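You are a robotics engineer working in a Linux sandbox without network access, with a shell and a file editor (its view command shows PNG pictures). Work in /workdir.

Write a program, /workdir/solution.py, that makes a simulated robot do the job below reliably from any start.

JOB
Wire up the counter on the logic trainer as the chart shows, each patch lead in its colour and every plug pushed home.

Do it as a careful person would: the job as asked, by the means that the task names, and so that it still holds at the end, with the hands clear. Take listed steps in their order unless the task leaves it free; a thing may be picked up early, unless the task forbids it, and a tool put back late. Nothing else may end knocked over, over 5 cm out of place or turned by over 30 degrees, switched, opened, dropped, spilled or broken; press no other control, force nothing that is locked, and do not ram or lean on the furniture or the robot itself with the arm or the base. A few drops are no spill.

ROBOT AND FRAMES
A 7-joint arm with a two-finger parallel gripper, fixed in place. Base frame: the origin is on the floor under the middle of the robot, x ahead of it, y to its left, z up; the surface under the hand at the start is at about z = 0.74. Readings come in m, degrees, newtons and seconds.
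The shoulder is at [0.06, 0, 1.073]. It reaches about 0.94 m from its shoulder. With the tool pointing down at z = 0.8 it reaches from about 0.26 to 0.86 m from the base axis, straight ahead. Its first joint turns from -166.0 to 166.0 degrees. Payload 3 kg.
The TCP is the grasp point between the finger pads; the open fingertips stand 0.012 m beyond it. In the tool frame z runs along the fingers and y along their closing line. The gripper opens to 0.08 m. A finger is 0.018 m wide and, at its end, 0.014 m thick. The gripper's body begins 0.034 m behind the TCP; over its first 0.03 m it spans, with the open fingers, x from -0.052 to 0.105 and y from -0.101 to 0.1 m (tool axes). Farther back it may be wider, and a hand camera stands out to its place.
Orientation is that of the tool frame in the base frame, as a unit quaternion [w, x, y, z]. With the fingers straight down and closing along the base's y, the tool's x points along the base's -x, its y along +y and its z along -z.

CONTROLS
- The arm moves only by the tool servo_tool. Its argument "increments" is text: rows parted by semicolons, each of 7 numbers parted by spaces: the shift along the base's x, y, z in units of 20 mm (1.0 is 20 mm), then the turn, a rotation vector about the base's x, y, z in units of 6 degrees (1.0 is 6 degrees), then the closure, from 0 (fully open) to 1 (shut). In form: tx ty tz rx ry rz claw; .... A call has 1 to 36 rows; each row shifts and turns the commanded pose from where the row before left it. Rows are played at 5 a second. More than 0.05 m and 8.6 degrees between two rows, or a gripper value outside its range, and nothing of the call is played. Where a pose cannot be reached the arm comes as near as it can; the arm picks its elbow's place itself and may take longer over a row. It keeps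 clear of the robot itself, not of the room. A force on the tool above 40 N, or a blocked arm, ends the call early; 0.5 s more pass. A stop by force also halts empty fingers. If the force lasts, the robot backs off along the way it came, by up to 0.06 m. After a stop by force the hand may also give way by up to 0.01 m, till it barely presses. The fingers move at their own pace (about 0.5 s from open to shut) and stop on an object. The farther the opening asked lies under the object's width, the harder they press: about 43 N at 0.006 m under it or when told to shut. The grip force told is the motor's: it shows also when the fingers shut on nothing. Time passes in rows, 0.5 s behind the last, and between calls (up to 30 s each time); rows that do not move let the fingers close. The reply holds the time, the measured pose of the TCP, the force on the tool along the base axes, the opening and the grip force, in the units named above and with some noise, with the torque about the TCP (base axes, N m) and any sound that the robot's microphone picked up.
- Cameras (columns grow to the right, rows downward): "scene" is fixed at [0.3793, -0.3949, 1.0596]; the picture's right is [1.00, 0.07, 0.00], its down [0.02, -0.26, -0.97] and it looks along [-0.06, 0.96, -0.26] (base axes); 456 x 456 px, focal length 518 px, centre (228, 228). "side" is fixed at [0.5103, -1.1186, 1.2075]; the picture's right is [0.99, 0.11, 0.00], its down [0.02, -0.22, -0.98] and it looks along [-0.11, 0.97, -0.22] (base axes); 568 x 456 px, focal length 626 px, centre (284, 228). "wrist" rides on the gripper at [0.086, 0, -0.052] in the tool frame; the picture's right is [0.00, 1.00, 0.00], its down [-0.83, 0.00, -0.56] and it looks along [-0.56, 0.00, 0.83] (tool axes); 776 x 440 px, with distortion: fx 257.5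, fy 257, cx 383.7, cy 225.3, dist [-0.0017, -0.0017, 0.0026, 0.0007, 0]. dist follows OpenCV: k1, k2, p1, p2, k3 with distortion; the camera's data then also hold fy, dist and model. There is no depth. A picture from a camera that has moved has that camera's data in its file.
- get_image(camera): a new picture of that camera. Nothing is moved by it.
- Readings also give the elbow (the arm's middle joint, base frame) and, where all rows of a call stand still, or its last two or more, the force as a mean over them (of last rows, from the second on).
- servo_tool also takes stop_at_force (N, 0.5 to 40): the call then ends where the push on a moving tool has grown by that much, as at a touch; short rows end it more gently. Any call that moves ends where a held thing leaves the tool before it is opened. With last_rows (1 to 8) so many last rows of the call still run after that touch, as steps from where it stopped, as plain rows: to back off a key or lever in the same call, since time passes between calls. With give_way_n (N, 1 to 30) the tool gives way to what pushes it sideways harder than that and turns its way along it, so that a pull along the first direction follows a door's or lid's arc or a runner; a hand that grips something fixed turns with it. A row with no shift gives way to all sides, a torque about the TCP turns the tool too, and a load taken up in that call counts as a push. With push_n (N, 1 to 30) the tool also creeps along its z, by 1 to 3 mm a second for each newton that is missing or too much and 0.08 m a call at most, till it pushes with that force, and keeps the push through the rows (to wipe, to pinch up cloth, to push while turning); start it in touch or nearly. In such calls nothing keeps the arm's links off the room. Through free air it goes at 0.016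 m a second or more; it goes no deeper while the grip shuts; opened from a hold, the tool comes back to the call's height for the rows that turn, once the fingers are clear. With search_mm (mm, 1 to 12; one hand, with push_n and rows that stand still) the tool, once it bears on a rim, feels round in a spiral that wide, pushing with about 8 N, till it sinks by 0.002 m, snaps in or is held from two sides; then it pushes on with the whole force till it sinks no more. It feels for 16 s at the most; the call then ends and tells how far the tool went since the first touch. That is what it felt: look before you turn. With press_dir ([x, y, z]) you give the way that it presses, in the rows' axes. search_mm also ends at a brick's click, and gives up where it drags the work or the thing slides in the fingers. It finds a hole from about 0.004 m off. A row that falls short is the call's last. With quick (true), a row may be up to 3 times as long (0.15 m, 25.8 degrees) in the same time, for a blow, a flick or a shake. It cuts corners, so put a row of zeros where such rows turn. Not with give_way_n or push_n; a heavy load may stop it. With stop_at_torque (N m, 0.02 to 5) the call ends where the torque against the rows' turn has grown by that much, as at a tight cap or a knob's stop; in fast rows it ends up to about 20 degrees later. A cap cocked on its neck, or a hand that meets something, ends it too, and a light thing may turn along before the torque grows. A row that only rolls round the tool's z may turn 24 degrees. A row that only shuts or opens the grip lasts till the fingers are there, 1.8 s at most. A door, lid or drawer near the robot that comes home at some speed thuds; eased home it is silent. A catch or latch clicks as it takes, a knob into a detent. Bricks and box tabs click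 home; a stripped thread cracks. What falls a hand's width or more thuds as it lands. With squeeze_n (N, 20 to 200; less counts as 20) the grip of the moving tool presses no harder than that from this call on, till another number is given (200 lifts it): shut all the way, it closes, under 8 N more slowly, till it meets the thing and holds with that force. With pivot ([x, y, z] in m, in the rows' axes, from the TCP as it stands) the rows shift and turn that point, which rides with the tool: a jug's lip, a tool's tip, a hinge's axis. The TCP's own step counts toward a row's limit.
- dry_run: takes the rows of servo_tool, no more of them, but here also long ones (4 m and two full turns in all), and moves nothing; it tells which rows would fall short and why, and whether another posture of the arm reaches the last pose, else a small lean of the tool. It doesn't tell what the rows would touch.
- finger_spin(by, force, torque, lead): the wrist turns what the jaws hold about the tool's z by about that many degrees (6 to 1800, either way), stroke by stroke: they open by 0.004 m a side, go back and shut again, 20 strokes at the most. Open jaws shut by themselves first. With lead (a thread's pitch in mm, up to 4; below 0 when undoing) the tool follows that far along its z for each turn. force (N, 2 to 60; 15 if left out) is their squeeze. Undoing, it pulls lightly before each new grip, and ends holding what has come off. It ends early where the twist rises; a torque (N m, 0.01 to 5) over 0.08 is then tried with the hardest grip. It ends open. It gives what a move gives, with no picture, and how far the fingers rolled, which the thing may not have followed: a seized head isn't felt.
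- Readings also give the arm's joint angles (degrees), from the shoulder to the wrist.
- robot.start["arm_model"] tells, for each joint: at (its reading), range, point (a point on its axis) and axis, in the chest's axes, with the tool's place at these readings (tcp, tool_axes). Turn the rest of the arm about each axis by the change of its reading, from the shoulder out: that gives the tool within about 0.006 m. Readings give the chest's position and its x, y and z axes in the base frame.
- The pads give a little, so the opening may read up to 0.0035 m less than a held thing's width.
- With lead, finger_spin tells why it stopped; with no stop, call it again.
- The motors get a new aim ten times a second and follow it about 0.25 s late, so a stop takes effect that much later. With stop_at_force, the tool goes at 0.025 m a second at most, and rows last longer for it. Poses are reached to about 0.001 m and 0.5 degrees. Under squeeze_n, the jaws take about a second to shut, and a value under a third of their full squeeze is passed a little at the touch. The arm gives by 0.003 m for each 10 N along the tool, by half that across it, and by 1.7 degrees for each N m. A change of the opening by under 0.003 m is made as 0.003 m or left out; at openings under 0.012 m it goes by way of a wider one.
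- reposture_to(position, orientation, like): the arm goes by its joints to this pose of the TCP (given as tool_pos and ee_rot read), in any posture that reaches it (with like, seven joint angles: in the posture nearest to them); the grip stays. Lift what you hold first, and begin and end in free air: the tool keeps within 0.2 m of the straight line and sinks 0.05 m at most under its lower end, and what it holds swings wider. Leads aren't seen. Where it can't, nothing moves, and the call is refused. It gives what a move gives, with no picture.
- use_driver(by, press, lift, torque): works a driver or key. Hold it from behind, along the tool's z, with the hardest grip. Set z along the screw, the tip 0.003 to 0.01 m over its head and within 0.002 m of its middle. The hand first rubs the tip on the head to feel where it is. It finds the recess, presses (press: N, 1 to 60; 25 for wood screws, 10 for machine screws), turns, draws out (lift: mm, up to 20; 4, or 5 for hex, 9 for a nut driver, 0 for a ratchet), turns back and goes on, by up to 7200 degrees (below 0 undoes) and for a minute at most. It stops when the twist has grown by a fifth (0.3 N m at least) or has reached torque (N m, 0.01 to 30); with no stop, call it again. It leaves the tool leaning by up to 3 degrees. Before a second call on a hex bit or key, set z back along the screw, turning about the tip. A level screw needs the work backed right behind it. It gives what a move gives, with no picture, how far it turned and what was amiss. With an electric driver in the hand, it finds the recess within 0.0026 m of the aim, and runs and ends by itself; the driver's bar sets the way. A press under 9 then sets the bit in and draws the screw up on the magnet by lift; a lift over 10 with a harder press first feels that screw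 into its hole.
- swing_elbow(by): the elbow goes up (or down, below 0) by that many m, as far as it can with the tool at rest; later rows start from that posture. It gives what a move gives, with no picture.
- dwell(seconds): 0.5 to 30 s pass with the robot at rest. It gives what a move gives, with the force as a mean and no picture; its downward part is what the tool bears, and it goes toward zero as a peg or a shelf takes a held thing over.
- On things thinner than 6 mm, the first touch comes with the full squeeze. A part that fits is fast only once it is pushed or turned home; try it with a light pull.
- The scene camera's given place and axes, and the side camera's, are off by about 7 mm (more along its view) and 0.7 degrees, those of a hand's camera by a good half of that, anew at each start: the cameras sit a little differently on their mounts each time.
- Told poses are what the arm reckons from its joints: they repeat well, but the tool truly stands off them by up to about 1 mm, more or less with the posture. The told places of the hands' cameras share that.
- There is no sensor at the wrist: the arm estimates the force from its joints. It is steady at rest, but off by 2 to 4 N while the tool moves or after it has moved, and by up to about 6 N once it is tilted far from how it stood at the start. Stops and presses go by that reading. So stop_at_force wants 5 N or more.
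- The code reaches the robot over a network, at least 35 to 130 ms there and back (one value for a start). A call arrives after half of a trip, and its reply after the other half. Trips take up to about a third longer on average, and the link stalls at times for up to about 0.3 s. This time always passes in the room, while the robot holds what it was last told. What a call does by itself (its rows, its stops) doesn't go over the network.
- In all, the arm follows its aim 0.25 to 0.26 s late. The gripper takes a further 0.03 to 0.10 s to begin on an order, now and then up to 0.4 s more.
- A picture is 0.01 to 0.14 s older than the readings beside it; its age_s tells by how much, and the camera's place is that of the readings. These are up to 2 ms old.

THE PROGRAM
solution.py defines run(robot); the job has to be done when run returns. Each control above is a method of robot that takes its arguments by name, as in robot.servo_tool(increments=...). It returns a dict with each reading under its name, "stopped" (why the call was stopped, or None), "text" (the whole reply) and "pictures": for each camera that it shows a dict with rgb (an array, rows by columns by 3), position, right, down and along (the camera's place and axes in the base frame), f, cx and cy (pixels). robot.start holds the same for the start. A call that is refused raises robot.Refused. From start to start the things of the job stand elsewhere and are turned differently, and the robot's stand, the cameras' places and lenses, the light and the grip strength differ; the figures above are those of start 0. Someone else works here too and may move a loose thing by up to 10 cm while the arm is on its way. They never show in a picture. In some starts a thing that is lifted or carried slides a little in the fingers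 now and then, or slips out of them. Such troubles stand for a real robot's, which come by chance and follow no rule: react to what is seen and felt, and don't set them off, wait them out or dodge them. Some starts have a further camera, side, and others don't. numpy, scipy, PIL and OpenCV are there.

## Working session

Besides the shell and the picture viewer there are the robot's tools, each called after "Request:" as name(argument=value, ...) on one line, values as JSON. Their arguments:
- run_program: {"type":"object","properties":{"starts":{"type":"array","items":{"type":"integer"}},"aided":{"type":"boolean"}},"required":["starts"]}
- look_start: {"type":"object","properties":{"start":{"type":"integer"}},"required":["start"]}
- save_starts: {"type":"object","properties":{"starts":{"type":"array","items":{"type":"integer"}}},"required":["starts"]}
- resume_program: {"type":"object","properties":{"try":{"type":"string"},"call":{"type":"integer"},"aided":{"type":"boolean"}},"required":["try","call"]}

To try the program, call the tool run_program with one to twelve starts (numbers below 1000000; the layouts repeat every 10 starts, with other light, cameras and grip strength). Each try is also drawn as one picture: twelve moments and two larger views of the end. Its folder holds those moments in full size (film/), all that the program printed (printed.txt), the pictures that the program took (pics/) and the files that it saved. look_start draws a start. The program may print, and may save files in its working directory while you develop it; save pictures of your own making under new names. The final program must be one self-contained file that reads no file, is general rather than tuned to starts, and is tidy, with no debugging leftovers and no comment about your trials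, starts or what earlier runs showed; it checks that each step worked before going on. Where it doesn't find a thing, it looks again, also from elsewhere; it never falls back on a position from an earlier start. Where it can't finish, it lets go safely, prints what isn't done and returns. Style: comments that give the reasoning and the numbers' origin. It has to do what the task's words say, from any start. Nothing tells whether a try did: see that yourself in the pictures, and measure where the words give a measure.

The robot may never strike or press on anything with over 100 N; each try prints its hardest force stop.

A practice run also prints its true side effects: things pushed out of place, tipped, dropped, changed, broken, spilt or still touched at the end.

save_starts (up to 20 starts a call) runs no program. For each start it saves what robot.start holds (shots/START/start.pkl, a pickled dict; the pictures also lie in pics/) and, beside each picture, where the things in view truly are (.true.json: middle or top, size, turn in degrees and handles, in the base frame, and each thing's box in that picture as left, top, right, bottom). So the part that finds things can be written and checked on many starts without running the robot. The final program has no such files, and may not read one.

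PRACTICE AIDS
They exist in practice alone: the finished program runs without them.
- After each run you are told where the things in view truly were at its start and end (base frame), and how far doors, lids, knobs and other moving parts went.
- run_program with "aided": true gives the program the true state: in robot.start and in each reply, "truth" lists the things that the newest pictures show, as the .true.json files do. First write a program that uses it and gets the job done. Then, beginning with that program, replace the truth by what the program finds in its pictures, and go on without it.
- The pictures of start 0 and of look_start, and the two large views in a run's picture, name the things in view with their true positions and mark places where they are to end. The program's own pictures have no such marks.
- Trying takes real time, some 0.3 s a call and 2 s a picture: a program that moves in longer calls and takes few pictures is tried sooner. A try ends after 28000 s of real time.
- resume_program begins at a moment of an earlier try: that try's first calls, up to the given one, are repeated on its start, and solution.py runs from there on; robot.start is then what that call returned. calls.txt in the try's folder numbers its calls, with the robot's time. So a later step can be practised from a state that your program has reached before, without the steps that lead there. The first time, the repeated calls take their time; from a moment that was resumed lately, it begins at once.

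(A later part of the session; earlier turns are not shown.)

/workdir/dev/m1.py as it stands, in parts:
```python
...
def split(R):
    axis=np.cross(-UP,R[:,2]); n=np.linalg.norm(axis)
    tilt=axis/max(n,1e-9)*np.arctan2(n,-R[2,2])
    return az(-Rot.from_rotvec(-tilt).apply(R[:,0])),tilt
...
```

```bash
cd /workdir && sed -n 1,40p solution.py && echo ... && sed -n 735,1080p solution.py
```

```text
"""Wires the counter on the logic trainer, as its chart shows.

The wrist camera finds the trainer and is calibrated on the panel's sockets. Each plug is then found
on the mat, pinched by its barrel, swung upright against the case's wall, felt into its socket and
pushed until it snaps home. Between the steps, a lead's loose end is laid out where it can be reached.
"""
import contextlib
import itertools

import cv2
import numpy as np
from scipy.optimize import least_squares
from scipy.spatial.transform import Rotation
from scipy.stats import theilslopes

# Lengths are in mm and angles in degrees. Once the trainer is found, all places are in its frame:
# origin in the middle of the panel, x to the right, y towards the chart, z up from the panel's face.
UP = np.array([0.0, 0.0, 1.0])

# The trainer, measured in calibrated pictures of its panel.
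SOCKETS = {'SLOW': (-112, 45), 'FAST': (-112, 12), 'OUT': (-112, -55), 'CLK': (-58, 45),
           'CLEAR': (-58, -19), 'CARRY': (-58, -55), 'Q1': (-14, 45), 'Q2': (-14, 12),
           'Q4': (-14, -21), 'Q8': (-14, -55), '8': (32, -55), '4': (61, -55), '2': (90, -55),
           '1': (119, -55)}
SOCKETS = {name: np.array([x, y, 0.0]) for name, (x, y) in SOCKETS.items()}
BUTTON = np.array([-112.0, -35.0, 0.0])
HALF = np.array([140.0, 85.0])      # half the case's length and depth
TABLE = -34.0                       # the table top lies the case's height under the panel
PANEL_HEIGHT = 740 - TABLE          # base frame, to within a few mm
SHOULDER = np.array([60.0, 0.0, 1073.0])    # base frame


class Trouble(Exception):
    """A step did not work; the caller looks again and starts the step over."""


def unit(v):
    return v / np.maximum(np.linalg.norm(v, axis=-1, keepdims=True), 1e-9)


...

    def look(self, tolerance=3.0):
        """Takes a picture, and moves the frame along if the trainer is off by more than tolerance mm."""
        picture = self.arm.picture()
        fit, frame, off = self.match(picture, self.arm.frame)
        if fit is not None and fit < 0.5:       # a true match fits by 0.55 to 1.1, a false one by under 0.35
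            (fit, frame, _), off = self.match(picture, self.search_widely(picture)), np.inf
        self.sure = fit is not None and fit > 0.5
        if self.sure and off > tolerance:
            self.arm.frame = frame
        if fit is not None:
            self.misses = 0 if self.sure else self.misses + 1
        return picture

    @property
    def lost(self):
        return self.misses > 2      # cords and the hand's shadow may spoil a picture or two

    def view(self, picture):
        return View(picture, self.arm.frame, self.mount)

# A yard is a stretch of free mat on which a lead is laid out: the places of its far and its near plug.
FRONT_YARD = np.array([(-145, -135, 0), (-30, -135, 0)], float)
LEFT_YARD = np.array([(-325, -95, 0), (-220, 20, 0)], float)
LEFT_REST = np.array([(-345, -130, 0), (-245, -15, 0)], float)      # to put down, further from case and chart
SPARE_YARD = np.array([(110, -128, 0), (-120, -135, 0)], float)
# The chart: colour, first socket, second socket. The two leads that lie in front of the case go first,
# since the hand could not reach them past a full row of display sockets.
LEADS = [('green', '4', 'Q4'), ('blue', '8', 'Q8'), ('red', 'Q1', '1'), ('yellow', 'Q2', '2'),
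         ('white', 'CLK', 'SLOW'), ('black', 'CLEAR', 'OUT')]
# Where the camera points at each socket, so that the fingers pass between the neighbours, the hand
# stays clear of the chart and the button, and the cord leaves towards its yard, not the table's edge.
SIDES = {'8': 30, '4': 30, '2': -45, '1': -45, 'Q8': -120, 'Q4': -120, 'Q2': 0, 'Q1': -30,
         'CLK': 0, 'SLOW': -115, 'CLEAR': -30, 'OUT': -110}
# Places on the case's top edge where a plug can be swung upright, and the azimuth into the case.
# The camera comes down over the panel there, so they lie between the rows of sockets.
LANES = [(np.array([x, y, 0.0]), side) for x, y, side in
         ((100, -85, 90), (-86, -85, 90), (-140, 13, 0), (-140, -62, 0), (140, -12, 180))]
GRIP = np.array([-0.5, 0.0, 7.0])       # where the barrel is pinched, in the tool's frame
LOW = 70.0                              # the tool's height while it draws a lead over the table
HIGH = 115.0                            # and over the panel, where the loops of cord stand 80 mm high
HANGING = 385.0                         # where a whole lead hangs clear above those loops
SEATED = 28.0                           # the tool's height at a plug that is home
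PATIENCE = 2500.0                       # s; no new attempt begins after twice the time that the job takes
STILL = [(np.zeros(3), np.zeros(3))]


def at_height(place, height):
    return np.r_[place[:2], height]


class Scene:
    """Pictures of one moment, and what they show of a lead."""

    def __init__(self, bench, pictures):
        self.bench, self.views = bench, [bench.view(picture) for picture in pictures]
        self.likes = {colour: [likeness(view.rgb, bench.white, colour) for view in self.views] for colour, *_ in LEADS}

    def join(self, other):
        self.views += other.views
        self.likes = {colour: likes + other.likes[colour] for colour, likes in self.likes.items()}

    def plugs(self, colour, middle, reach):
        """The loose plugs of a colour. A true one fits by 0.6 to 1, a false one by less and 0.2 under it,
        and it lies within a cord's length of its lead's other end."""
        anchors = [SOCKETS[socket] for socket, lead in self.bench.filled.items() if lead == colour]
        plugs = [plug for plug in find_plugs(self.views, self.likes[colour], middle, reach)
                 if self.bench.clearance(plug.middle[None]) > 1 and plug.fit > 0.3
                 and all(np.linalg.norm(plug.middle - anchor) < CORD - TAIL for anchor in anchors)]
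        return [plug for plug in plugs[:2 - len(anchors)] if plug.fit > max(0.5, plugs[0].fit - 0.2)]

    def cord(self, colour, start, direction, length):
        return trace_cord(self.views, self.likes[colour], start, direction, length)

    def clutter(self, colour, middle):
        """Points, 2 mm apart, of the other leads round a place."""
        likes = np.max([likes for other, likes in self.likes.items() if other != colour], 0)
        points = np.vstack([grid(at_height(middle, ground(middle) + height), 25, 2.0) for height in (2, 6, 10)])
        return points[agreement(self.views, likes, points) > 0.4]


def on_the_right(plug, plugs):
    """Whether a plug lies beside its lead's other one, and on the right as seen along their pins."""
    return any(np.linalg.norm(other.middle - plug.middle) < 60 and other.axis @ plug.axis > 0.5
               and np.cross(plug.axis, other.middle - plug.middle)[2] > 0 for other in plugs)


def caught(points, place, axes, opening, margin=0.0):
    """How many of these points the fingers would land on or close on."""
    x, y, z = ((points - place) @ axes).T
    return np.sum((np.abs(x) < 9 + margin) & (np.abs(y) < opening / 2 + 14 + margin) & (z < 13 + margin))


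class Job:
    def __init__(self, robot):
        self.arm = Arm(robot)
        self.bench = Bench(self.arm)
        self.hints = {}     # colour: where its loose plug was last seen or laid
        self.random = np.random.default_rng(0)

    def yard(self, places):
        """A yard within reach, kept off the table's edge and the wall by three times the scatter of a hanging plug."""
        return self.bench.keep_off(np.array([self.arm.in_reach(place) for place in places]), front=72, wall=95)

    def rise(self, height):
        if self.arm.place[2] < height - 2:
            self.arm.move(at_height(self.arm.place, height), speed=120)

    def withdraw(self):
        """Lifts the open hand clear. Where a loop of cord hooks onto a finger, the hand backs out
        sideways before it could lift the case (12 N), and False is given."""
        arm = self.arm
        for tries, way in enumerate((1, -1, -1, 1)):
            if arm.place[2] > 145 or arm.move(at_height(arm.place, 150), speed=25, stop_at_force=9):
                return tries == 0
            arm.shift(-np.clip(arm.place[2] - 40, 0, 20) * UP, 40)
            arm.shift(40 * way * level(side_and_tilt(arm.axes)[0]), 25, stop_at_force=7)
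        return False

    def look_from(self, places):
        """Looks down from these places, with the hand's broad side clear of the room's wall."""
        places = [self.arm.in_reach(place) for place in self.bench.keep_off(np.array(places, float), wall=135)]
        self.rise(150)
        self.arm.reposture(places[0], hand(-90))
        pictures = [self.bench.look()]
        for place in places[1:]:
            self.arm.move(place, hand(-90), 200)
            pictures.append(self.bench.look())
        return Scene(self.bench, pictures)

    def survey(self):
        """Notes where each lead lies. Two rows of three views cover the table twice."""
        scene = self.look_from([(x, -140, 220) for x in (-220, 0, 200)] + [(x, 10, 220) for x in (200, 0, -220)])
        for colour, *sockets in LEADS:
            wired = all(socket in self.bench.filled for socket in sockets)
            plugs = [] if wired else scene.plugs(colour, np.array([-30, -50, 0]), 400)
            self.hints[colour] = plugs[0].middle if plugs else None
        return scene

    def look_near(self, spot):
        over = self.bench.keep_off(np.array([min(spot[0], 270), min(spot[1], 30), 165]), wall=190)
        return self.look_from([over + [-55, -15, 0], over + [55, 15, 0], over + [0, -50, -15]])

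    def find(self, colour):
        """The loose plugs of a colour and the scene that shows them."""
        for again in (False, True):
            if again or self.hints.get(colour) is None:
                self.survey()
            if self.hints[colour] is not None:
                scene = self.look_near(self.hints[colour])
                plugs = scene.plugs(colour, self.hints[colour], 150)
                if plugs:
                    return plugs, scene
        raise Trouble('no loose plug is found')

    def plan_grasp(self, plug, plugs, clutter):
        """The best way to pinch a plug across its barrel, camera on the pin's side, or None:
        (cost, the tool's place, its axes, the opening, where along the plug it is pinched)."""
        side, dip = azimuth(plug.axis), np.degrees(np.arcsin(-plug.axis[2]))
        barrels = np.reshape([other.at(np.arange(BACK + 4, FRONT, 3)) for other in plugs if other is not plug], (-1, 3))
        plans = []
        # A pinch at -10 leaves the barrel's front half free for the wall, and 8 mm of it between the pads.
        # A grip that is askew by 20 degrees turns the plug as it closes, and needs a wider opening.
        for along, lean, (skew, opening) in itertools.product((-12, -10, -8, -6), (0, 10, -10, 20, -20),
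                                                              ((0, 24), (0, 18), (0, 15), (20, 25), (-20, 25))):
            axes = hand(side + skew, lean)
            place = plug.at(along) - axes @ GRIP
            tips = place + hand_points(opening)[0] @ axes.T
            lift = max(0, ground(place) + 1.5 - tips[:, 2].min())       # the fingertips just clear the table
            place = place + lift * UP
            crowd = caught(clutter, place, axes, opening)       # a cord gives up to 40, a barrel more
            cost = (abs(along + 10) / 2 + abs(dip + lean - 20) / 25 + abs(lean) / 10 + abs(skew) / 8
                    + abs(24 - opening) / 4 + lift / 2 + crowd / 8)
            if lift < 4.5 and crowd < 50 and not caught(barrels, place, axes, opening, BARREL):
                gap = self.bench.room(place, axes, opening)
                if gap > 2.5 and self.arm.reaches(place, axes):
                    plans.append((cost + 12 / gap, place, axes, opening, along))
        return min(plans, key=lambda plan: plan[0], default=None)

    def close_on(self, place, axes):
        """Comes down gently on a place and shuts the fingers, lightly enough for a barrel to turn in them."""
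        arm = self.arm
        arm.follow([(place + 40 * UP, axes), (place + 13 * UP, axes)], 100)
        arm.move(place, axes, 25, stop_at_force=8)
        if arm.place[2] > place[2] + 3.5:
            raise Trouble('something lies under the fingers')
        arm.grip(0, squeeze_n=20)

    def pick(self, colour, right, again):
        """Picks up a loose plug of that colour: of two side by side the right or the left one as asked,
        else the one that was put down last. Gives where along it the fingers pinch, and its swing."""
        arm = self.arm
        plugs, scene = self.find(colour)
        hint, self.hints[colour] = self.hints[colour], plugs[0].middle
        plans = []
        for plug in plugs:
            plan = self.plan_grasp(plug, plugs, scene.clutter(colour, plug.middle))
            if plan:
                unwanted = 10 * (on_the_right(plug, plugs) != right) + np.linalg.norm((plug.middle - hint)[:2]) / 20
                plans.append((plan[0] - 5 * plug.fit + unwanted, plug, plan))
        if not plans:
            raise Trouble('the plug lies too near to something')
        _, plug, (_, place, axes, arm.opening, _) = min(plans, key=lambda plan: plan[0])
        # Two near views fix the plug to a millimetre, and show that it is still there.
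        level_hand = hand(side_and_tilt(axes)[0])
        aside = level_hand[:, 1] * (45 if level_hand[:, 1] @ (place - [0, -120, 0]) < 0 else -45)
        arm.reposture(at_height(place + aside, ground(place) + 145), level_hand)
        pictures = [self.bench.look()]
        arm.move(self.bench.keep_off(at_height(place - 15 * level_hand[:, 0], place[2] + 75), chart=40), level_hand)
        scene = Scene(self.bench, pictures + [self.bench.look()])
        plugs = scene.plugs(colour, plug.middle, 45)
        same = [new for new in plugs if np.linalg.norm(new.middle - plug.middle) < 12 and new.axis @ plug.axis > 0.8]
        if again and not same and plug.fit > 0.7:       # a finger on its cord may stir it between the near views
            same = [plug]
        rest = [other for other in plugs if other not in same]
        plan = same and self.plan_grasp(same[0], rest, scene.clutter(colour, plug.middle))
        if not plan:
            raise Trouble('the plug is not as it seemed')
        _, place, axes, arm.opening, along = plan
        self.close_on(place, axes)
        if not self.has_barrel():
            arm.grip(plan[3])
            raise Trouble('the fingers missed the barrel')
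        arm.follow([(place + 25 * UP, axes), (at_height(place, max(LOW, place[2] + 70)), hand(arm.easy_side()))], 100)
        return along, swing_of(Plug(GRIP, same[0].axis @ axes))

    def has_barrel(self):
        return 8.5 < self.arm.width < 13        # the barrel reads 10 to 12, the cord 2 to 3

    def check_hold(self):
        if not self.has_barrel():
            raise Trouble('the barrel has slipped from the fingers')

    def pinch_cord(self, colour, length):
        """Takes a lead by its cord, as near to a loose plug as may be and within length of it."""
        arm = self.arm
        scene, spot = self.survey(), self.hints[colour]
        if spot is None:
            raise Trouble('the lead is not found')
        scene.join(self.look_near(spot))
        plugs = scene.plugs(colour, spot, 150)
        cords = [scene.cord(colour, plug.at(TAIL), -plug.axis, length + 2 * STEP) for plug in plugs]
        plans = []
        for cord in cords:
            own = np.vstack([plug.at(np.arange(BACK, TIP, 3)) for plug in plugs]
                            + [other for other in cords if other is not cord])
            for i in range(3, len(cord) - 2):
                way = unit(cord[i - 2] - cord[i + 2])
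                place = at_height(cord[i], max(cord[i, 2] + 4, ground(cord[i]) + 12.5))
                clutter = scene.clutter(colour, place)
                for side, opening in itertools.product((0, 180), (18, 12)):
                    axes = hand(azimuth(way) + side)
                    gap = self.bench.room(place, axes, opening)
                    if gap > 2.5 and abs(way[2]) < 0.75 and arm.reaches(place, axes):
                        crowd = caught(clutter, place, axes, opening, 1) + 15 * caught(own, place, axes, opening, 3)
                        # The random part keeps a second try off the very spot where the first one failed.
                        plans.append((i * STEP / 30 + side / 180 + (18 - opening) / 4 + crowd / 4 + 15 / gap
                                      + self.random.uniform(0, 1), place, axes, opening))
        if not plans:
            raise Trouble('no free stretch of its cord is seen')
        _, place, axes, arm.opening = min(plans, key=lambda plan: plan[0])
        arm.reposture(at_height(place, 150), axes)
        self.close_on(place, axes)
        if arm.width < 1.2:
            raise Trouble('the cord is not between the fingers')

    def sides(self, socket, lean=0.0):
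        """The camera's azimuths that leave the hand room at a socket, the best one first."""
        place, sides = SOCKETS[socket] + SEATED * UP, [SIDES[socket] + change for change in (0, 45, -45, -90)]
        return [side for side in sides if self.bench.room(place, hand(side, lean), 18) > 2.5] or sides[:1]

    def pull(self):
        """Pulls the held plug out of its socket, which it leaves after 11 mm. A tight one lifts the
        case instead; if it has not yielded to that weight in three seconds, False is given."""
        arm, heard, start = self.arm, len(self.arm.heard), self.arm.place
        arm.play([(2 * UP, np.zeros(3))] * 9 + STILL * 15, give_way_n=3)
        needed = 9 if arm.force[2] > -3.5 else 14       # tilting the case takes over 6 N
        free = 'pop' in arm.heard[heard:] or (arm.place[2] > start[2] + needed and self.has_barrel())
        if not free and self.has_barrel():
            arm.move(start, speed=10)
        return free

    def press(self, force):
        """Pushes straight down for 1.4 s, giving way to what guides the plug sideways."""
        self.arm.play(STILL * 7, push_n=force, give_way_n=2 if force < 20 else 3, press_dir=[0, 0, -1])

    def press_again(self):
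        """Pushes a held plug home that a tug may have raised in its socket, and lets go of it."""
        self.press(29)
        self.press(29)
        self.ease_off()
        self.arm.grip(18)
        return self.withdraw()

    def regrip(self, socket, deed):
        """Grips a plug in its socket by the barrel and does a deed with it; tells whether that worked.
        A finger may land on the cord, so side after side is tried."""
        arm, place = self.arm, SOCKETS[socket] + SEATED * UP
        for side in self.sides(socket):
            arm.opening, axes = 18, hand(side)
            arm.reposture(at_height(place, 150), axes)
            arm.move(at_height(place, 85), axes, 60, rest=1)
            self.bench.look(tolerance=0)
            arm.move(place, axes, 25, stop_at_force=8)
            if arm.place[2] < SEATED + 4:
                arm.grip(0, squeeze_n=200)
                if self.has_barrel() and deed():
                    return True
                arm.grip(18)
            self.withdraw()
        return False

    def draw_out(self, colour, yard):
        """Draws the held lead slowly out from among the others and lays it in its yard. Where it
        catches, it is eased and drawn from another side; 7 N would not yet move a plug or the case."""
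        arm, start = self.arm, self.arm.place
        self.rise(start[2] + 30)
        for aside in ((0, 0, 0), (-80, 0, 0), (80, -40, 0), (0, -90, 0)):
            if arm.move(arm.in_reach(at_height(start + aside, HANGING)), speed=25, stop_at_force=7):
                self.let_go(colour, None, yard)
                return
            arm.shift(-np.clip(arm.place[2] - HIGH, 0, 50) * UP)
        self.put_down(colour, arm.place, arm.axes)

    def lay(self, colour, yard, upright):
        """Lets the whole lead hang over the yard and lays its far end there, pin trailing."""
        arm, way = self.arm, unit(yard[1] - yard[0])
        # From a level plug the far end hangs 275 mm down and 40 mm behind; it is first lifted over everything.
        # From an upright one it hangs 45 mm less far and off to one side, which a turn of the hand makes up for.
        lift, axes = HIGH if upright else HANGING, hand(azimuth(way) + 35 * upright)
        places = [arm.in_reach(yard[0] + ahead * way + (height - 45 * upright) * UP)
                  for ahead, height in ((16, 275), (28, 247), (120, 228), (170, 150))]
        # The lead swings once a second; easing each move over that time leaves it hanging still.
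        arm.move(arm.in_reach(at_height(arm.place, max(arm.place[2], lift))), speed=130, ease=5)
        arm.move(arm.in_reach(at_height(places[0], HANGING)), axes, 130, ease=5)
        if arm.width < 1.2:
            raise Trouble('the lead has slipped out')
        arm.follow([(place, axes) for place in places], 80, ease=3)
        self.hints[colour] = yard.mean(0)

    def lies_in(self, view, colour, yard):
        """Whether a picture shows a lead in the far half of its yard: 100 square mm are 30 mm of cord."""
        points = grid(at_height(yard.mean(0) - [15, 25, 0], TABLE + 3), 35, 2.0)
        return 4 * view.sample(likeness(view.rgb, self.bench.white, colour), points).sum() > 100

    def put_down(self, colour, spot, axes):
```

```bash
cd /workdir && sed -n 1080,1431p solution.py
```

```text
    def put_down(self, colour, spot, axes):
        """Lowers what is held over a spot till it bears or the hand is near something, and lets go."""
        arm = self.arm
        heights = np.arange(LOW, ground(spot) + 13, -4.0)
        free = list(itertools.takewhile(lambda z: self.bench.room(at_height(spot, z), axes, 26) > 4, heights))
        arm.follow([(at_height(spot, z), axes) for z in (max(arm.place[2], LOW), min(free[:10], default=LOW))], 80)
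        arm.move(at_height(spot, min(free, default=LOW)), axes, 20, stop_at_force=6)
        arm.grip(26)
        self.hints[colour] = spot
        self.withdraw()

    def carry(self, goal, axes, anchor):
        """Takes the held plug across the panel. A first plug goes low, which draws its other end least
        towards the case. A second one goes in an arc over the first that keeps the cord nearly taut,
        so that it hangs clear of the fingers and does not wind round the other plugs."""
        start = self.arm.place
        if anchor:
            places = np.vstack([np.linspace(start, SOCKETS[anchor], 4), np.linspace(SOCKETS[anchor], goal, 4)[1:]])
            spans = np.linalg.norm(places[:, :2] - SOCKETS[anchor][:2], axis=1)
            places[:, 2] = np.maximum(HIGH, TOP + np.sqrt(np.maximum(180 ** 2 - spans ** 2, 0)))
        else:
            way = np.linspace(start, goal, 10)[:, :2]
            crowded = any(np.linalg.norm(way - SOCKETS[socket][:2], axis=1).min() < 50 for socket in self.bench.filled)
            places = [at_height(place, HIGH - 20) for place in ((start, goal) if crowded else (start,))]
        self.arm.follow([(places[0], self.arm.axes)] + [(place, axes) for place in [*places, goal]], 100, rest=1)

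    def choose_lane(self, near):
        """The free lane that is nearest to a place."""
        def cost(lane):
            edge, side = lane
            blocked = min(self.bench.room(edge - out * level(side) + height * UP, hand(side, lean), 11)
                          for out, height, lean in ((38, 9, -21), (18, 24, -18))) < 3
            return np.linalg.norm(edge - 40 * level(side) - near) + 1000 * blocked
        return min(LANES, key=cost)

    def swing_upright(self, colour, lane, along, swing):
        """Presses the pin against the case's wall so that the plug turns between the pads until it
        points nearly along the fingers."""
        arm, (edge, side) = self.arm, lane
        inward, length = level(side), TIP - along
        goal = edge - 48 * inward + LOW * UP
        if (ground(np.linspace(arm.place, goal, 12), 15) == 0).any():
            self.rise(HIGH)
            arm.move(at_height(goal, HIGH), hand(side), 120)
        arm.move(goal, hand(side), 120)
        self.check_hold()
        view = self.bench.view(self.bench.look(tolerance=0))
        plug = fit_held(view, shades(view.rgb, self.bench.white), likeness(view.rgb, self.bench.white, colour),
                        arm.place, arm.axes, GRIP, along, [0.56, 0, 0.83], swing + np.arange(-20, 21, 2))
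        # The arc begins beyond the largest likely swing, since a lower pin just meets the wall later.
        # The pin has to point down by some 20 degrees, or the wall would push it back instead; the
        # hand leans for that, by 23 degrees at most, where the camera comes near the panel.
        swing, pinch = max(swing, swing_of(plug)) + 2, plug.at(along) * [1, 0, 1]
        lean = -np.clip(swing - 70, 0, 23)
        poses = []
        for share in np.linspace(0, 1, 18):
            slant, late = np.radians((swing + lean) * (1 - share)), max(0, 2 * share - 1)
            axes = hand(side, lean * (1 - late))
            tip = edge + inward * (1 - 3 * late ** 2) - 12 * UP
            poses.append((tip - length * (inward * np.sin(slant) - UP * np.cos(slant)) - axes @ pinch, axes))
        first, axes = poses[0]
        arm.follow([(at_height(first - 12 * inward, LOW - 10), axes), (first - 6 * inward, axes)], 90)
        if not arm.follow(poses, 30):
            arm.shift(30 * UP - 15 * inward)
            self.check_hold()
            raise Trouble('the hand met something at the wall')
        arm.grip(0, squeeze_n=200)
        self.check_hold()

    def shoot(self):
        """A view of the held plug, which also brings the frame up to date, with the tool's pose."""
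        return self.bench.view(self.bench.look(tolerance=0)), self.arm.place, self.arm.axes

    def press_flat(self, lane, force, travel):
        """Presses the barrel flat against the wall, which leaves it straight within a degree or two. Gives
        a shot of it, its middle in the tool's frame to about 2 mm, and whether the wall was felt."""
        arm, (edge, side) = self.arm, lane
        inward, axes = level(side), hand(side)
        # At a height of 16 the fingertips clear the panel, and the pin the table, by 4 mm.
        arm.follow([(edge - out * inward + z * UP, axes) for out, z in ((13, arm.place[2]), (15, 16), (11, 16))], 60)
        felt = not arm.shift(travel * inward, 2.6, stop_at_force=force)
        touch = arm.pose[0]
        arm.follow([(arm.place - 8 * inward, axes), (arm.place - 20 * inward + 60 * UP, axes)], 90, rest=1)
        self.check_hold()
        shot = self.shoot()       # the push may have slid the case
        offset = np.clip((edge - arm.frame.from_base(touch)) @ inward - BARREL, -7, 4)
        middle = fit_nose([shot], np.array([offset, 0, 17 - offset]), UP)
        return shot, middle, felt

    def straighten(self, lane):
        """Presses the plug flat and checks the result; gives its shot, its middle and the swing that is left.
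        Things on the table can pass for the pin, so a swing is the middle one of three views."""
        arm = self.arm
        # The barrel turns at an eighth of the grip's force until it lies flat, after 6 to 13 mm of travel,
        # and on over the wall's edge from a quarter. A stop wants 6 N to stand out from the arm's friction.
        usual = np.clip(arm.reading['grasp_force'] / 5, 6, 8)
        for force, travel in ((usual, 13), (usual + 2, 17)):
            shot, middle, felt = self.press_flat(lane, force, travel)
            swings = [pin_swing(shot, self.bench.white, middle)]
            # Only a plug that is held short gives the wall's edge the lever to turn it too far.
            least = -25 if middle[2] < 21 else 0
            for shift in ((0, 25, -15), (-20, -45, 0)) if abs(max(swings[0], least)) > 4 else ():
                arm.move(arm.place + arm.axes @ shift, speed=80, rest=1)
                swings.append(pin_swing(self.shoot(), self.bench.white, middle))
            swing = max(np.median(swings), least)
            if swing < 5:
                break
        if not felt and swing >= 12:
            raise Trouble('it has not met the wall')
        # A weak grip lets the plug turn too far, a strong one too little. The hand makes up for that by
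        # leaning, but not so far forward that the camera would meet the plugs.
        return shot, middle, swing if abs(swing) > 4 and swing < 12 else 0.0

    def feel(self, place, axes):
        """Lowers the tool from 5 mm above a place till the pin bears; gives the height that it stops at."""
        arm = self.arm
        height = max(place[2] + 5, arm.place[2] + 3)
        arm.follow([(at_height(arm.place, height), axes), (at_height(place, height), axes)], 30, rest=1)
        arm.shift((place[2] - 10 - height) * UP, 8, stop_at_force=7)
        return arm.place[2]

    def stir(self, socket, place, axes, radius):
        """Takes the pin from a socket's mouth once round it, which shoves cord out beyond the barrel's rim.
        The circle is drawn in where the fingers would meet a plug, or the pin the button."""
        def clear(step):
            return self.bench.room(place + step, axes, 11) > 2 and np.linalg.norm(SOCKETS[socket] + step - BUTTON) > 11

        spots = [place + next(filter(clear, np.outer(range(radius, 0, -3), level(angle))), 0)
                 for angle in range(0, 391, 30)]
        start = [at_height(place, self.arm.place[2]), place]
        self.arm.follow([(spot, axes) for spot in start + spots], 25, stop_at_force=6)

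    def insert(self, colour, socket, anchor, shot, middle, swing, again):
        """Pushes the upright plug home; if that fails, it is lifted out again and False is given."""
        arm, side = self.arm, self.sides(socket, -swing)[0]
        # From here on the plug's middle is in the plug's own axes, which stand upright as the hand leans.
        upright, axes, twist = hand(side), hand(side, -swing), turn([0, swing, 0])
        middle = (middle + FRONT * UP) @ twist - FRONT * UP
        aim = SOCKETS[socket] - upright @ (middle + TIP * UP)      # the tool's place with the tip at the socket's mouth
        self.carry(aim + 14 * UP, axes, anchor)
        self.check_hold()
        shots = [shot, self.shoot()]
        if not self.bench.sure and locate_ring(shots[1][0], SOCKETS[socket], 2.0) is None:
            # The cord may have dragged the case along; from higher up, enough of the print is seen to tell.
            for height in (HIGH, aim[2] + 14):
                arm.move(at_height(aim, height), axes, 60, rest=1)
                shots[1] = self.shoot()
        if self.bench.lost:
            raise Trouble('the trainer is not where it was')
        # A picture gives only the ray on which the plug lies. Touching the panel beside the socket, where
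        # the fingers miss the neighbours, tells how far the plug stands out, and so its place on that ray.
        spots = sorted((aim + 7 * level(side + angle) for angle in (0, 180, 90, -90)),
                       key=lambda spot: -min(self.bench.room(spot, axes, 11), 6))
        floor = self.feel(spots[0] + 2 * UP, axes)
        if floor > aim[2] + 3.5:        # a cord under the pin would feel like that
            floor = min(floor, self.feel(spots[1] + 2 * UP, axes))
        if swing and floor < aim[2] - 4:        # the pin's tip has been taken for the barrel's front
            raise Trouble('it is not held as it seemed')
        guess = np.array([middle[0] - (floor - aim[2]), 0, floor - TIP])
        arm.move(at_height(arm.place, floor + 8), axes, 40, rest=1)
        self.check_hold()
        shots.append(self.shoot())
        middle = fit_nose([(view, place, tool @ twist) for view, place, tool in shots], guess, np.array([1.0, 0, 0]))
        mouth = locate_ring(shots[1][0], SOCKETS[socket], 2.0)
        aim = (SOCKETS[socket] if mouth is None else mouth) - upright @ (middle + TIP * UP)
        # A clear ring fits by over 0.85. Cord that lies across it would be trapped and keep the plug from going home.
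        if again or ring_scores(shots[1][0], SOCKETS[socket], 8, 0.25).max() < 0.84:
            self.stir(socket, at_height(aim, floor + 1.2), axes, 15 if again else 9)
        heard = len(arm.heard)
        # The mouth takes a pin that is 2 mm off, and it sinks by a millimetre or more where it does.
        for off in ((0, 0), (2.5, 0), (-2.5, 0), (5, 0), (-5, 0), (0, 2.5), (0, -2.5)):
            depth = floor - self.feel(aim + upright[:, :2] @ off, axes)
            pushes = self.push(floor, heard, again) if depth > 1.2 else 0
            if pushes:
                break
            floor -= 0.2        # each touch pushes the plug back that far in the fingers
        pressed = arm.place[2]
        self.ease_off()
        self.ease_off()
        # A plug that is home stays there within 0.8 mm; one that springs back has cord under its barrel.
        # If it had to be rocked, less than that is reason enough to try once more.
        snapped = 'snap' in arm.heard[heard:]
        doubtful = not snapped or arm.place[2] > pressed + (0.5 if pushes > 3 and not again else 1.2)
        if doubtful and self.pull():
            self.rise(HIGH)
            return False
        self.bench.filled[socket] = colour
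        arm.grip(18)
        # A tug may have raised the plug. Gripping it anew also shows whether it stands in the socket at all.
        tugged = not self.withdraw() or doubtful
        if tugged and 'pop' not in arm.heard[heard:] and not self.regrip(socket, self.press_again) and not snapped:
            self.hints[self.bench.filled.pop(socket)] = SOCKETS[socket]
            raise Trouble('it has fallen over')
        if doubtful:
            print(f'The {colour} plug in {socket} may not be home, and it sticks too fast to be pulled out.')
        return True

    def ease_off(self):
        """Takes the strain out of the arm, which gives by 0.4 mm for each newton."""
        self.arm.shift(UP * np.clip(0.4 * self.arm.force[2], 0, 14), 40)

    def push(self, floor, heard, again):
        """Pushes ever harder until the plug snaps home, rocking it in case it is wedged. Gives the
        number of pushes, or 0 if the first, light one shows that the pin is not in the socket."""
        arm, start = self.arm, self.arm.place
        for pushes, (force, rock) in enumerate(((12, 0), (24, 0), (29, 0), (29, 3.5), (29, -7)), 1):
            if rock:
                self.ease_off()
                arm.shift(rock * arm.axes[:, 0], 10)
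            self.press(force)
            depth = floor - arm.place[2]
            # A socket guides the hand aside by 1.6 mm at most; a pin that skids on the panel takes it further.
            skid = pushes == 1 and 'snap' not in arm.heard[heard:] and np.hypot(*(arm.place - start)[:2]) > 2.8
            if depth < 4 or skid:
                self.ease_off()
                return 0
            if 'snap' not in arm.heard[heard:] and force > 25 and depth > 9:
                arm.shift(-4 * UP, 8)       # 9 N more than can be asked for
            if arm.place[2] < 21:       # lower, the fingers would reach the button
                break
            if 'snap' in arm.heard[heard:]:
                self.press(max(force, 24))      # the snap comes 1.5 mm before the barrel meets the panel
                break
            # A pin wedges within 11 mm. Deeper, it is cord that stops the barrel, and rocking would lock it in.
            if pushes == 3 and depth > 11.5 and not again:
                break
        return pushes

    def let_go(self, colour, anchor, yard, upright=True):
        """Puts down whatever is held in its yard, and lifts the hand. An upright plug is leant so
        that it falls with its pin away from its cord."""
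        arm = self.arm
        if arm.opening == 0 and arm.width > 1.2:
            if anchor:
                # 205 mm from its socket the cord lies straight but slack, unless it is hitched round something.
                heading = azimuth(yard.mean(0) - SOCKETS[anchor])
                places = SOCKETS[anchor] + np.outer([150, 205], level(heading))
                near, far = (arm.in_reach(place) for place in self.bench.keep_off(places, front=50, wall=95))
                self.carry(at_height(near, HIGH), hand(heading), anchor)
                slack = arm.move(at_height(far, HIGH), speed=25, stop_at_force=5)
                spot = far if slack else at_height(arm.place - 25 * level(heading), 0)
            else:
                heading, spot = azimuth(yard[1] - yard[0]), yard[1]
                with contextlib.suppress(Trouble):
                    self.lay(colour, yard, upright)
            self.put_down(colour, spot, hand(heading, 30))
        else:
            arm.grip(max(arm.opening, 18))
            self.withdraw()

    def take(self, colour, anchor, yard, right=False):
        """Picks up a plug. Where that fails twice, the whole lead is laid out afresh and None is given."""
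        for again in (False, True):
            try:
                return self.pick(colour, right, again)
            except Trouble as trouble:
                print(f'{colour} lead: {trouble}')
                self.let_go(colour, anchor, yard)
        try:
            if not anchor:
                self.pinch_cord(colour, 150)
                self.draw_out(colour, yard)
            elif self.regrip(anchor, self.pull):
                del self.bench.filled[anchor]
                self.draw_out(colour, yard)
            else:       # pinched near its plug, the cord has the same reach as with the plug in the hand
                self.pinch_cord(colour, 40)
                self.let_go(colour, anchor, yard)
        except Trouble as trouble:
            print(f'{colour} lead: {trouble}')
            self.let_go(colour, anchor, yard)
        return None

    def set_aside(self, colour):
        """Moves a loose lead to the front of the case, out of the left yard. A cord keeps the bend in
        which it lay; taken by its right plug, it bulges towards the case and not the table's edge."""
        yard = self.yard(SPARE_YARD)
        if self.take(colour, None, yard, right=True):
            self.let_go(colour, None, yard, upright=False)

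    def plug_in(self, colour, socket, anchor):
        """One try at putting a loose plug into a socket; the lead's other end is in anchor, or loose.
        Begun with its left plug, a lead arches behind the sockets instead of falling across them."""
        yards = (FRONT_YARD, FRONT_YARD) if (anchor or socket).isdigit() else (LEFT_YARD, LEFT_REST)
        yard, rest = map(self.yard, yards)
        grasp = self.take(colour, anchor, rest)
        if not grasp:
            return
        try:
            if not anchor:
                self.lay(colour, yard, upright=False)
            edge, side = lane = self.choose_lane(SOCKETS[anchor] if anchor else yard[0] + 200 * unit(yard[1] - yard[0]))
            self.swing_upright(colour, lane, *grasp)
            swing = 0.0
            # After a failed push the plug is straightened anew: it may have turned in the fingers.
            # If the hand leant for a swing the first time, that swing may have been misread.
            for again in (False, True):
                if again:
                    self.carry(edge - 30 * level(side) + LOW * UP, hand(side), anchor)
                shot, middle, seen = self.straighten(lane)
                swing = 0.0 if swing else seen
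                # At the front wall the cord points at the table's edge, and its far end may slide over.
                if side == 90 and not anchor and not self.lies_in(shot[0], colour, yard):
                    self.lay(colour, yard, upright=True)
                if self.insert(colour, socket, anchor, shot, middle, swing, again):
                    return
            raise Trouble('it does not go home')
        except Trouble as trouble:
            print(f'{colour} plug for {socket}: {trouble}')
            self.let_go(colour, anchor, rest)

    def wire(self, colour, sockets, attempts):
        """Plugs in those ends of a lead that are still loose."""
        for _ in range(attempts):
            empty = [socket for socket in sockets if socket not in self.bench.filled]
            if empty and self.bench.lost:
                self.survey()
            if not empty or self.bench.lost or self.arm.reading['time_s'] > PATIENCE:
                return
            heard = len(self.arm.heard)
            self.plug_in(colour, empty[0], next((socket for socket in sockets if socket not in empty), None))
            if 'pop' in self.arm.heard[heard:]:
                self.check_sockets()

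    def check_sockets(self):
        """Strikes off each socket whose ring shows again: its plug has been pulled out."""
        scene = self.look_from([(-110, -70, 150), (0, -30, 150), (110, -70, 150)])
        for socket in list(self.bench.filled):
            if any(locate_ring(view, SOCKETS[socket], 2.0) is not None for view in scene.views):
                self.hints[self.bench.filled.pop(socket)] = None

    def undone(self):
        return [lead for lead in LEADS if not all(socket in self.bench.filled for socket in lead[1:])]


def run(robot):
    try:
        job = Job(robot)
    except Trouble as trouble:
        print(f'Not done: no lead is wired, as {trouble}.')
        return
    # A lead takes two attempts if all goes well. One that is left over gets new ones after the others.
    for first_pass in (True, False, False):
        for colour, *sockets in job.undone():
            if first_pass and colour == 'red' and not job.bench.lost:
                job.set_aside('black')
            job.wire(colour, sockets, 8 if first_pass else 4)
        job.check_sockets()
        if not job.undone():
            break
    for colour, first, second in job.undone():
        print(f'Not done: the {colour} lead from {first} to {second}.')
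```

```bash
cd /workdir && cat > dev/bluezoom.py <<'E'
import cv2,glob,numpy as np
num=lambda f:int(f.split('/')[-1].split('_')[0])
tiles=[]
for s in range(115,125):
    f=sorted(glob.glob(f'/workdir/runs/034_start{s}/pics/*_wrist.png'),key=num)[-3]
    im=cv2.imread(f)
    y0=165 if s in (115,116,121,123) else 172
    a=cv2.resize(im[y0:y0+58,112:302],None,fx=4.1,fy=4.1,interpolation=cv2.INTER_CUBIC)
    a=np.clip(255*(a/255.)**0.65,0,255).astype(np.uint8)
    cv2.putText(a,str(s),(5,20),0,0.7,(0,0,255),2); tiles.append(a)
cv2.imwrite('/workdir/view/out.png',np.vstack([np.hstack(tiles[i:i+2]) for i in range(0,10,2)]))
E
python3 dev/bluezoom.py; cmp solution.py runs/034_start115/solution.py && echo identical
```

```text
identical
```

View /workdir/view/out.png

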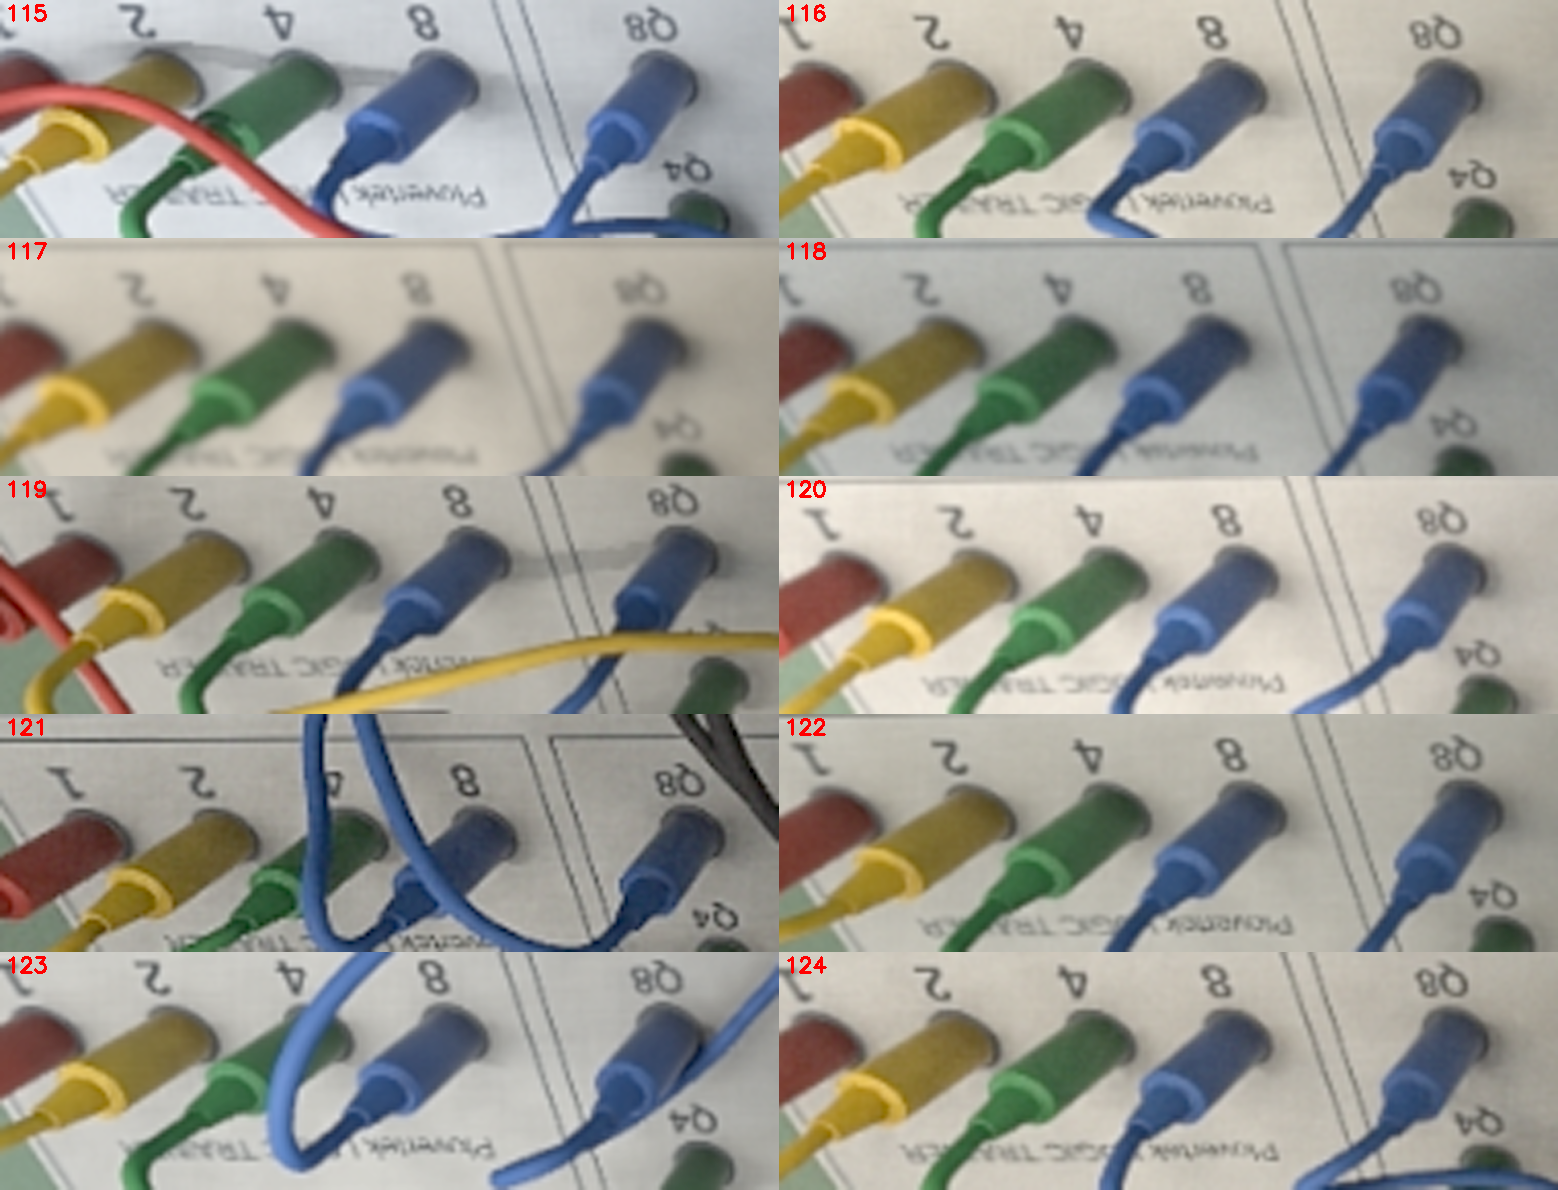

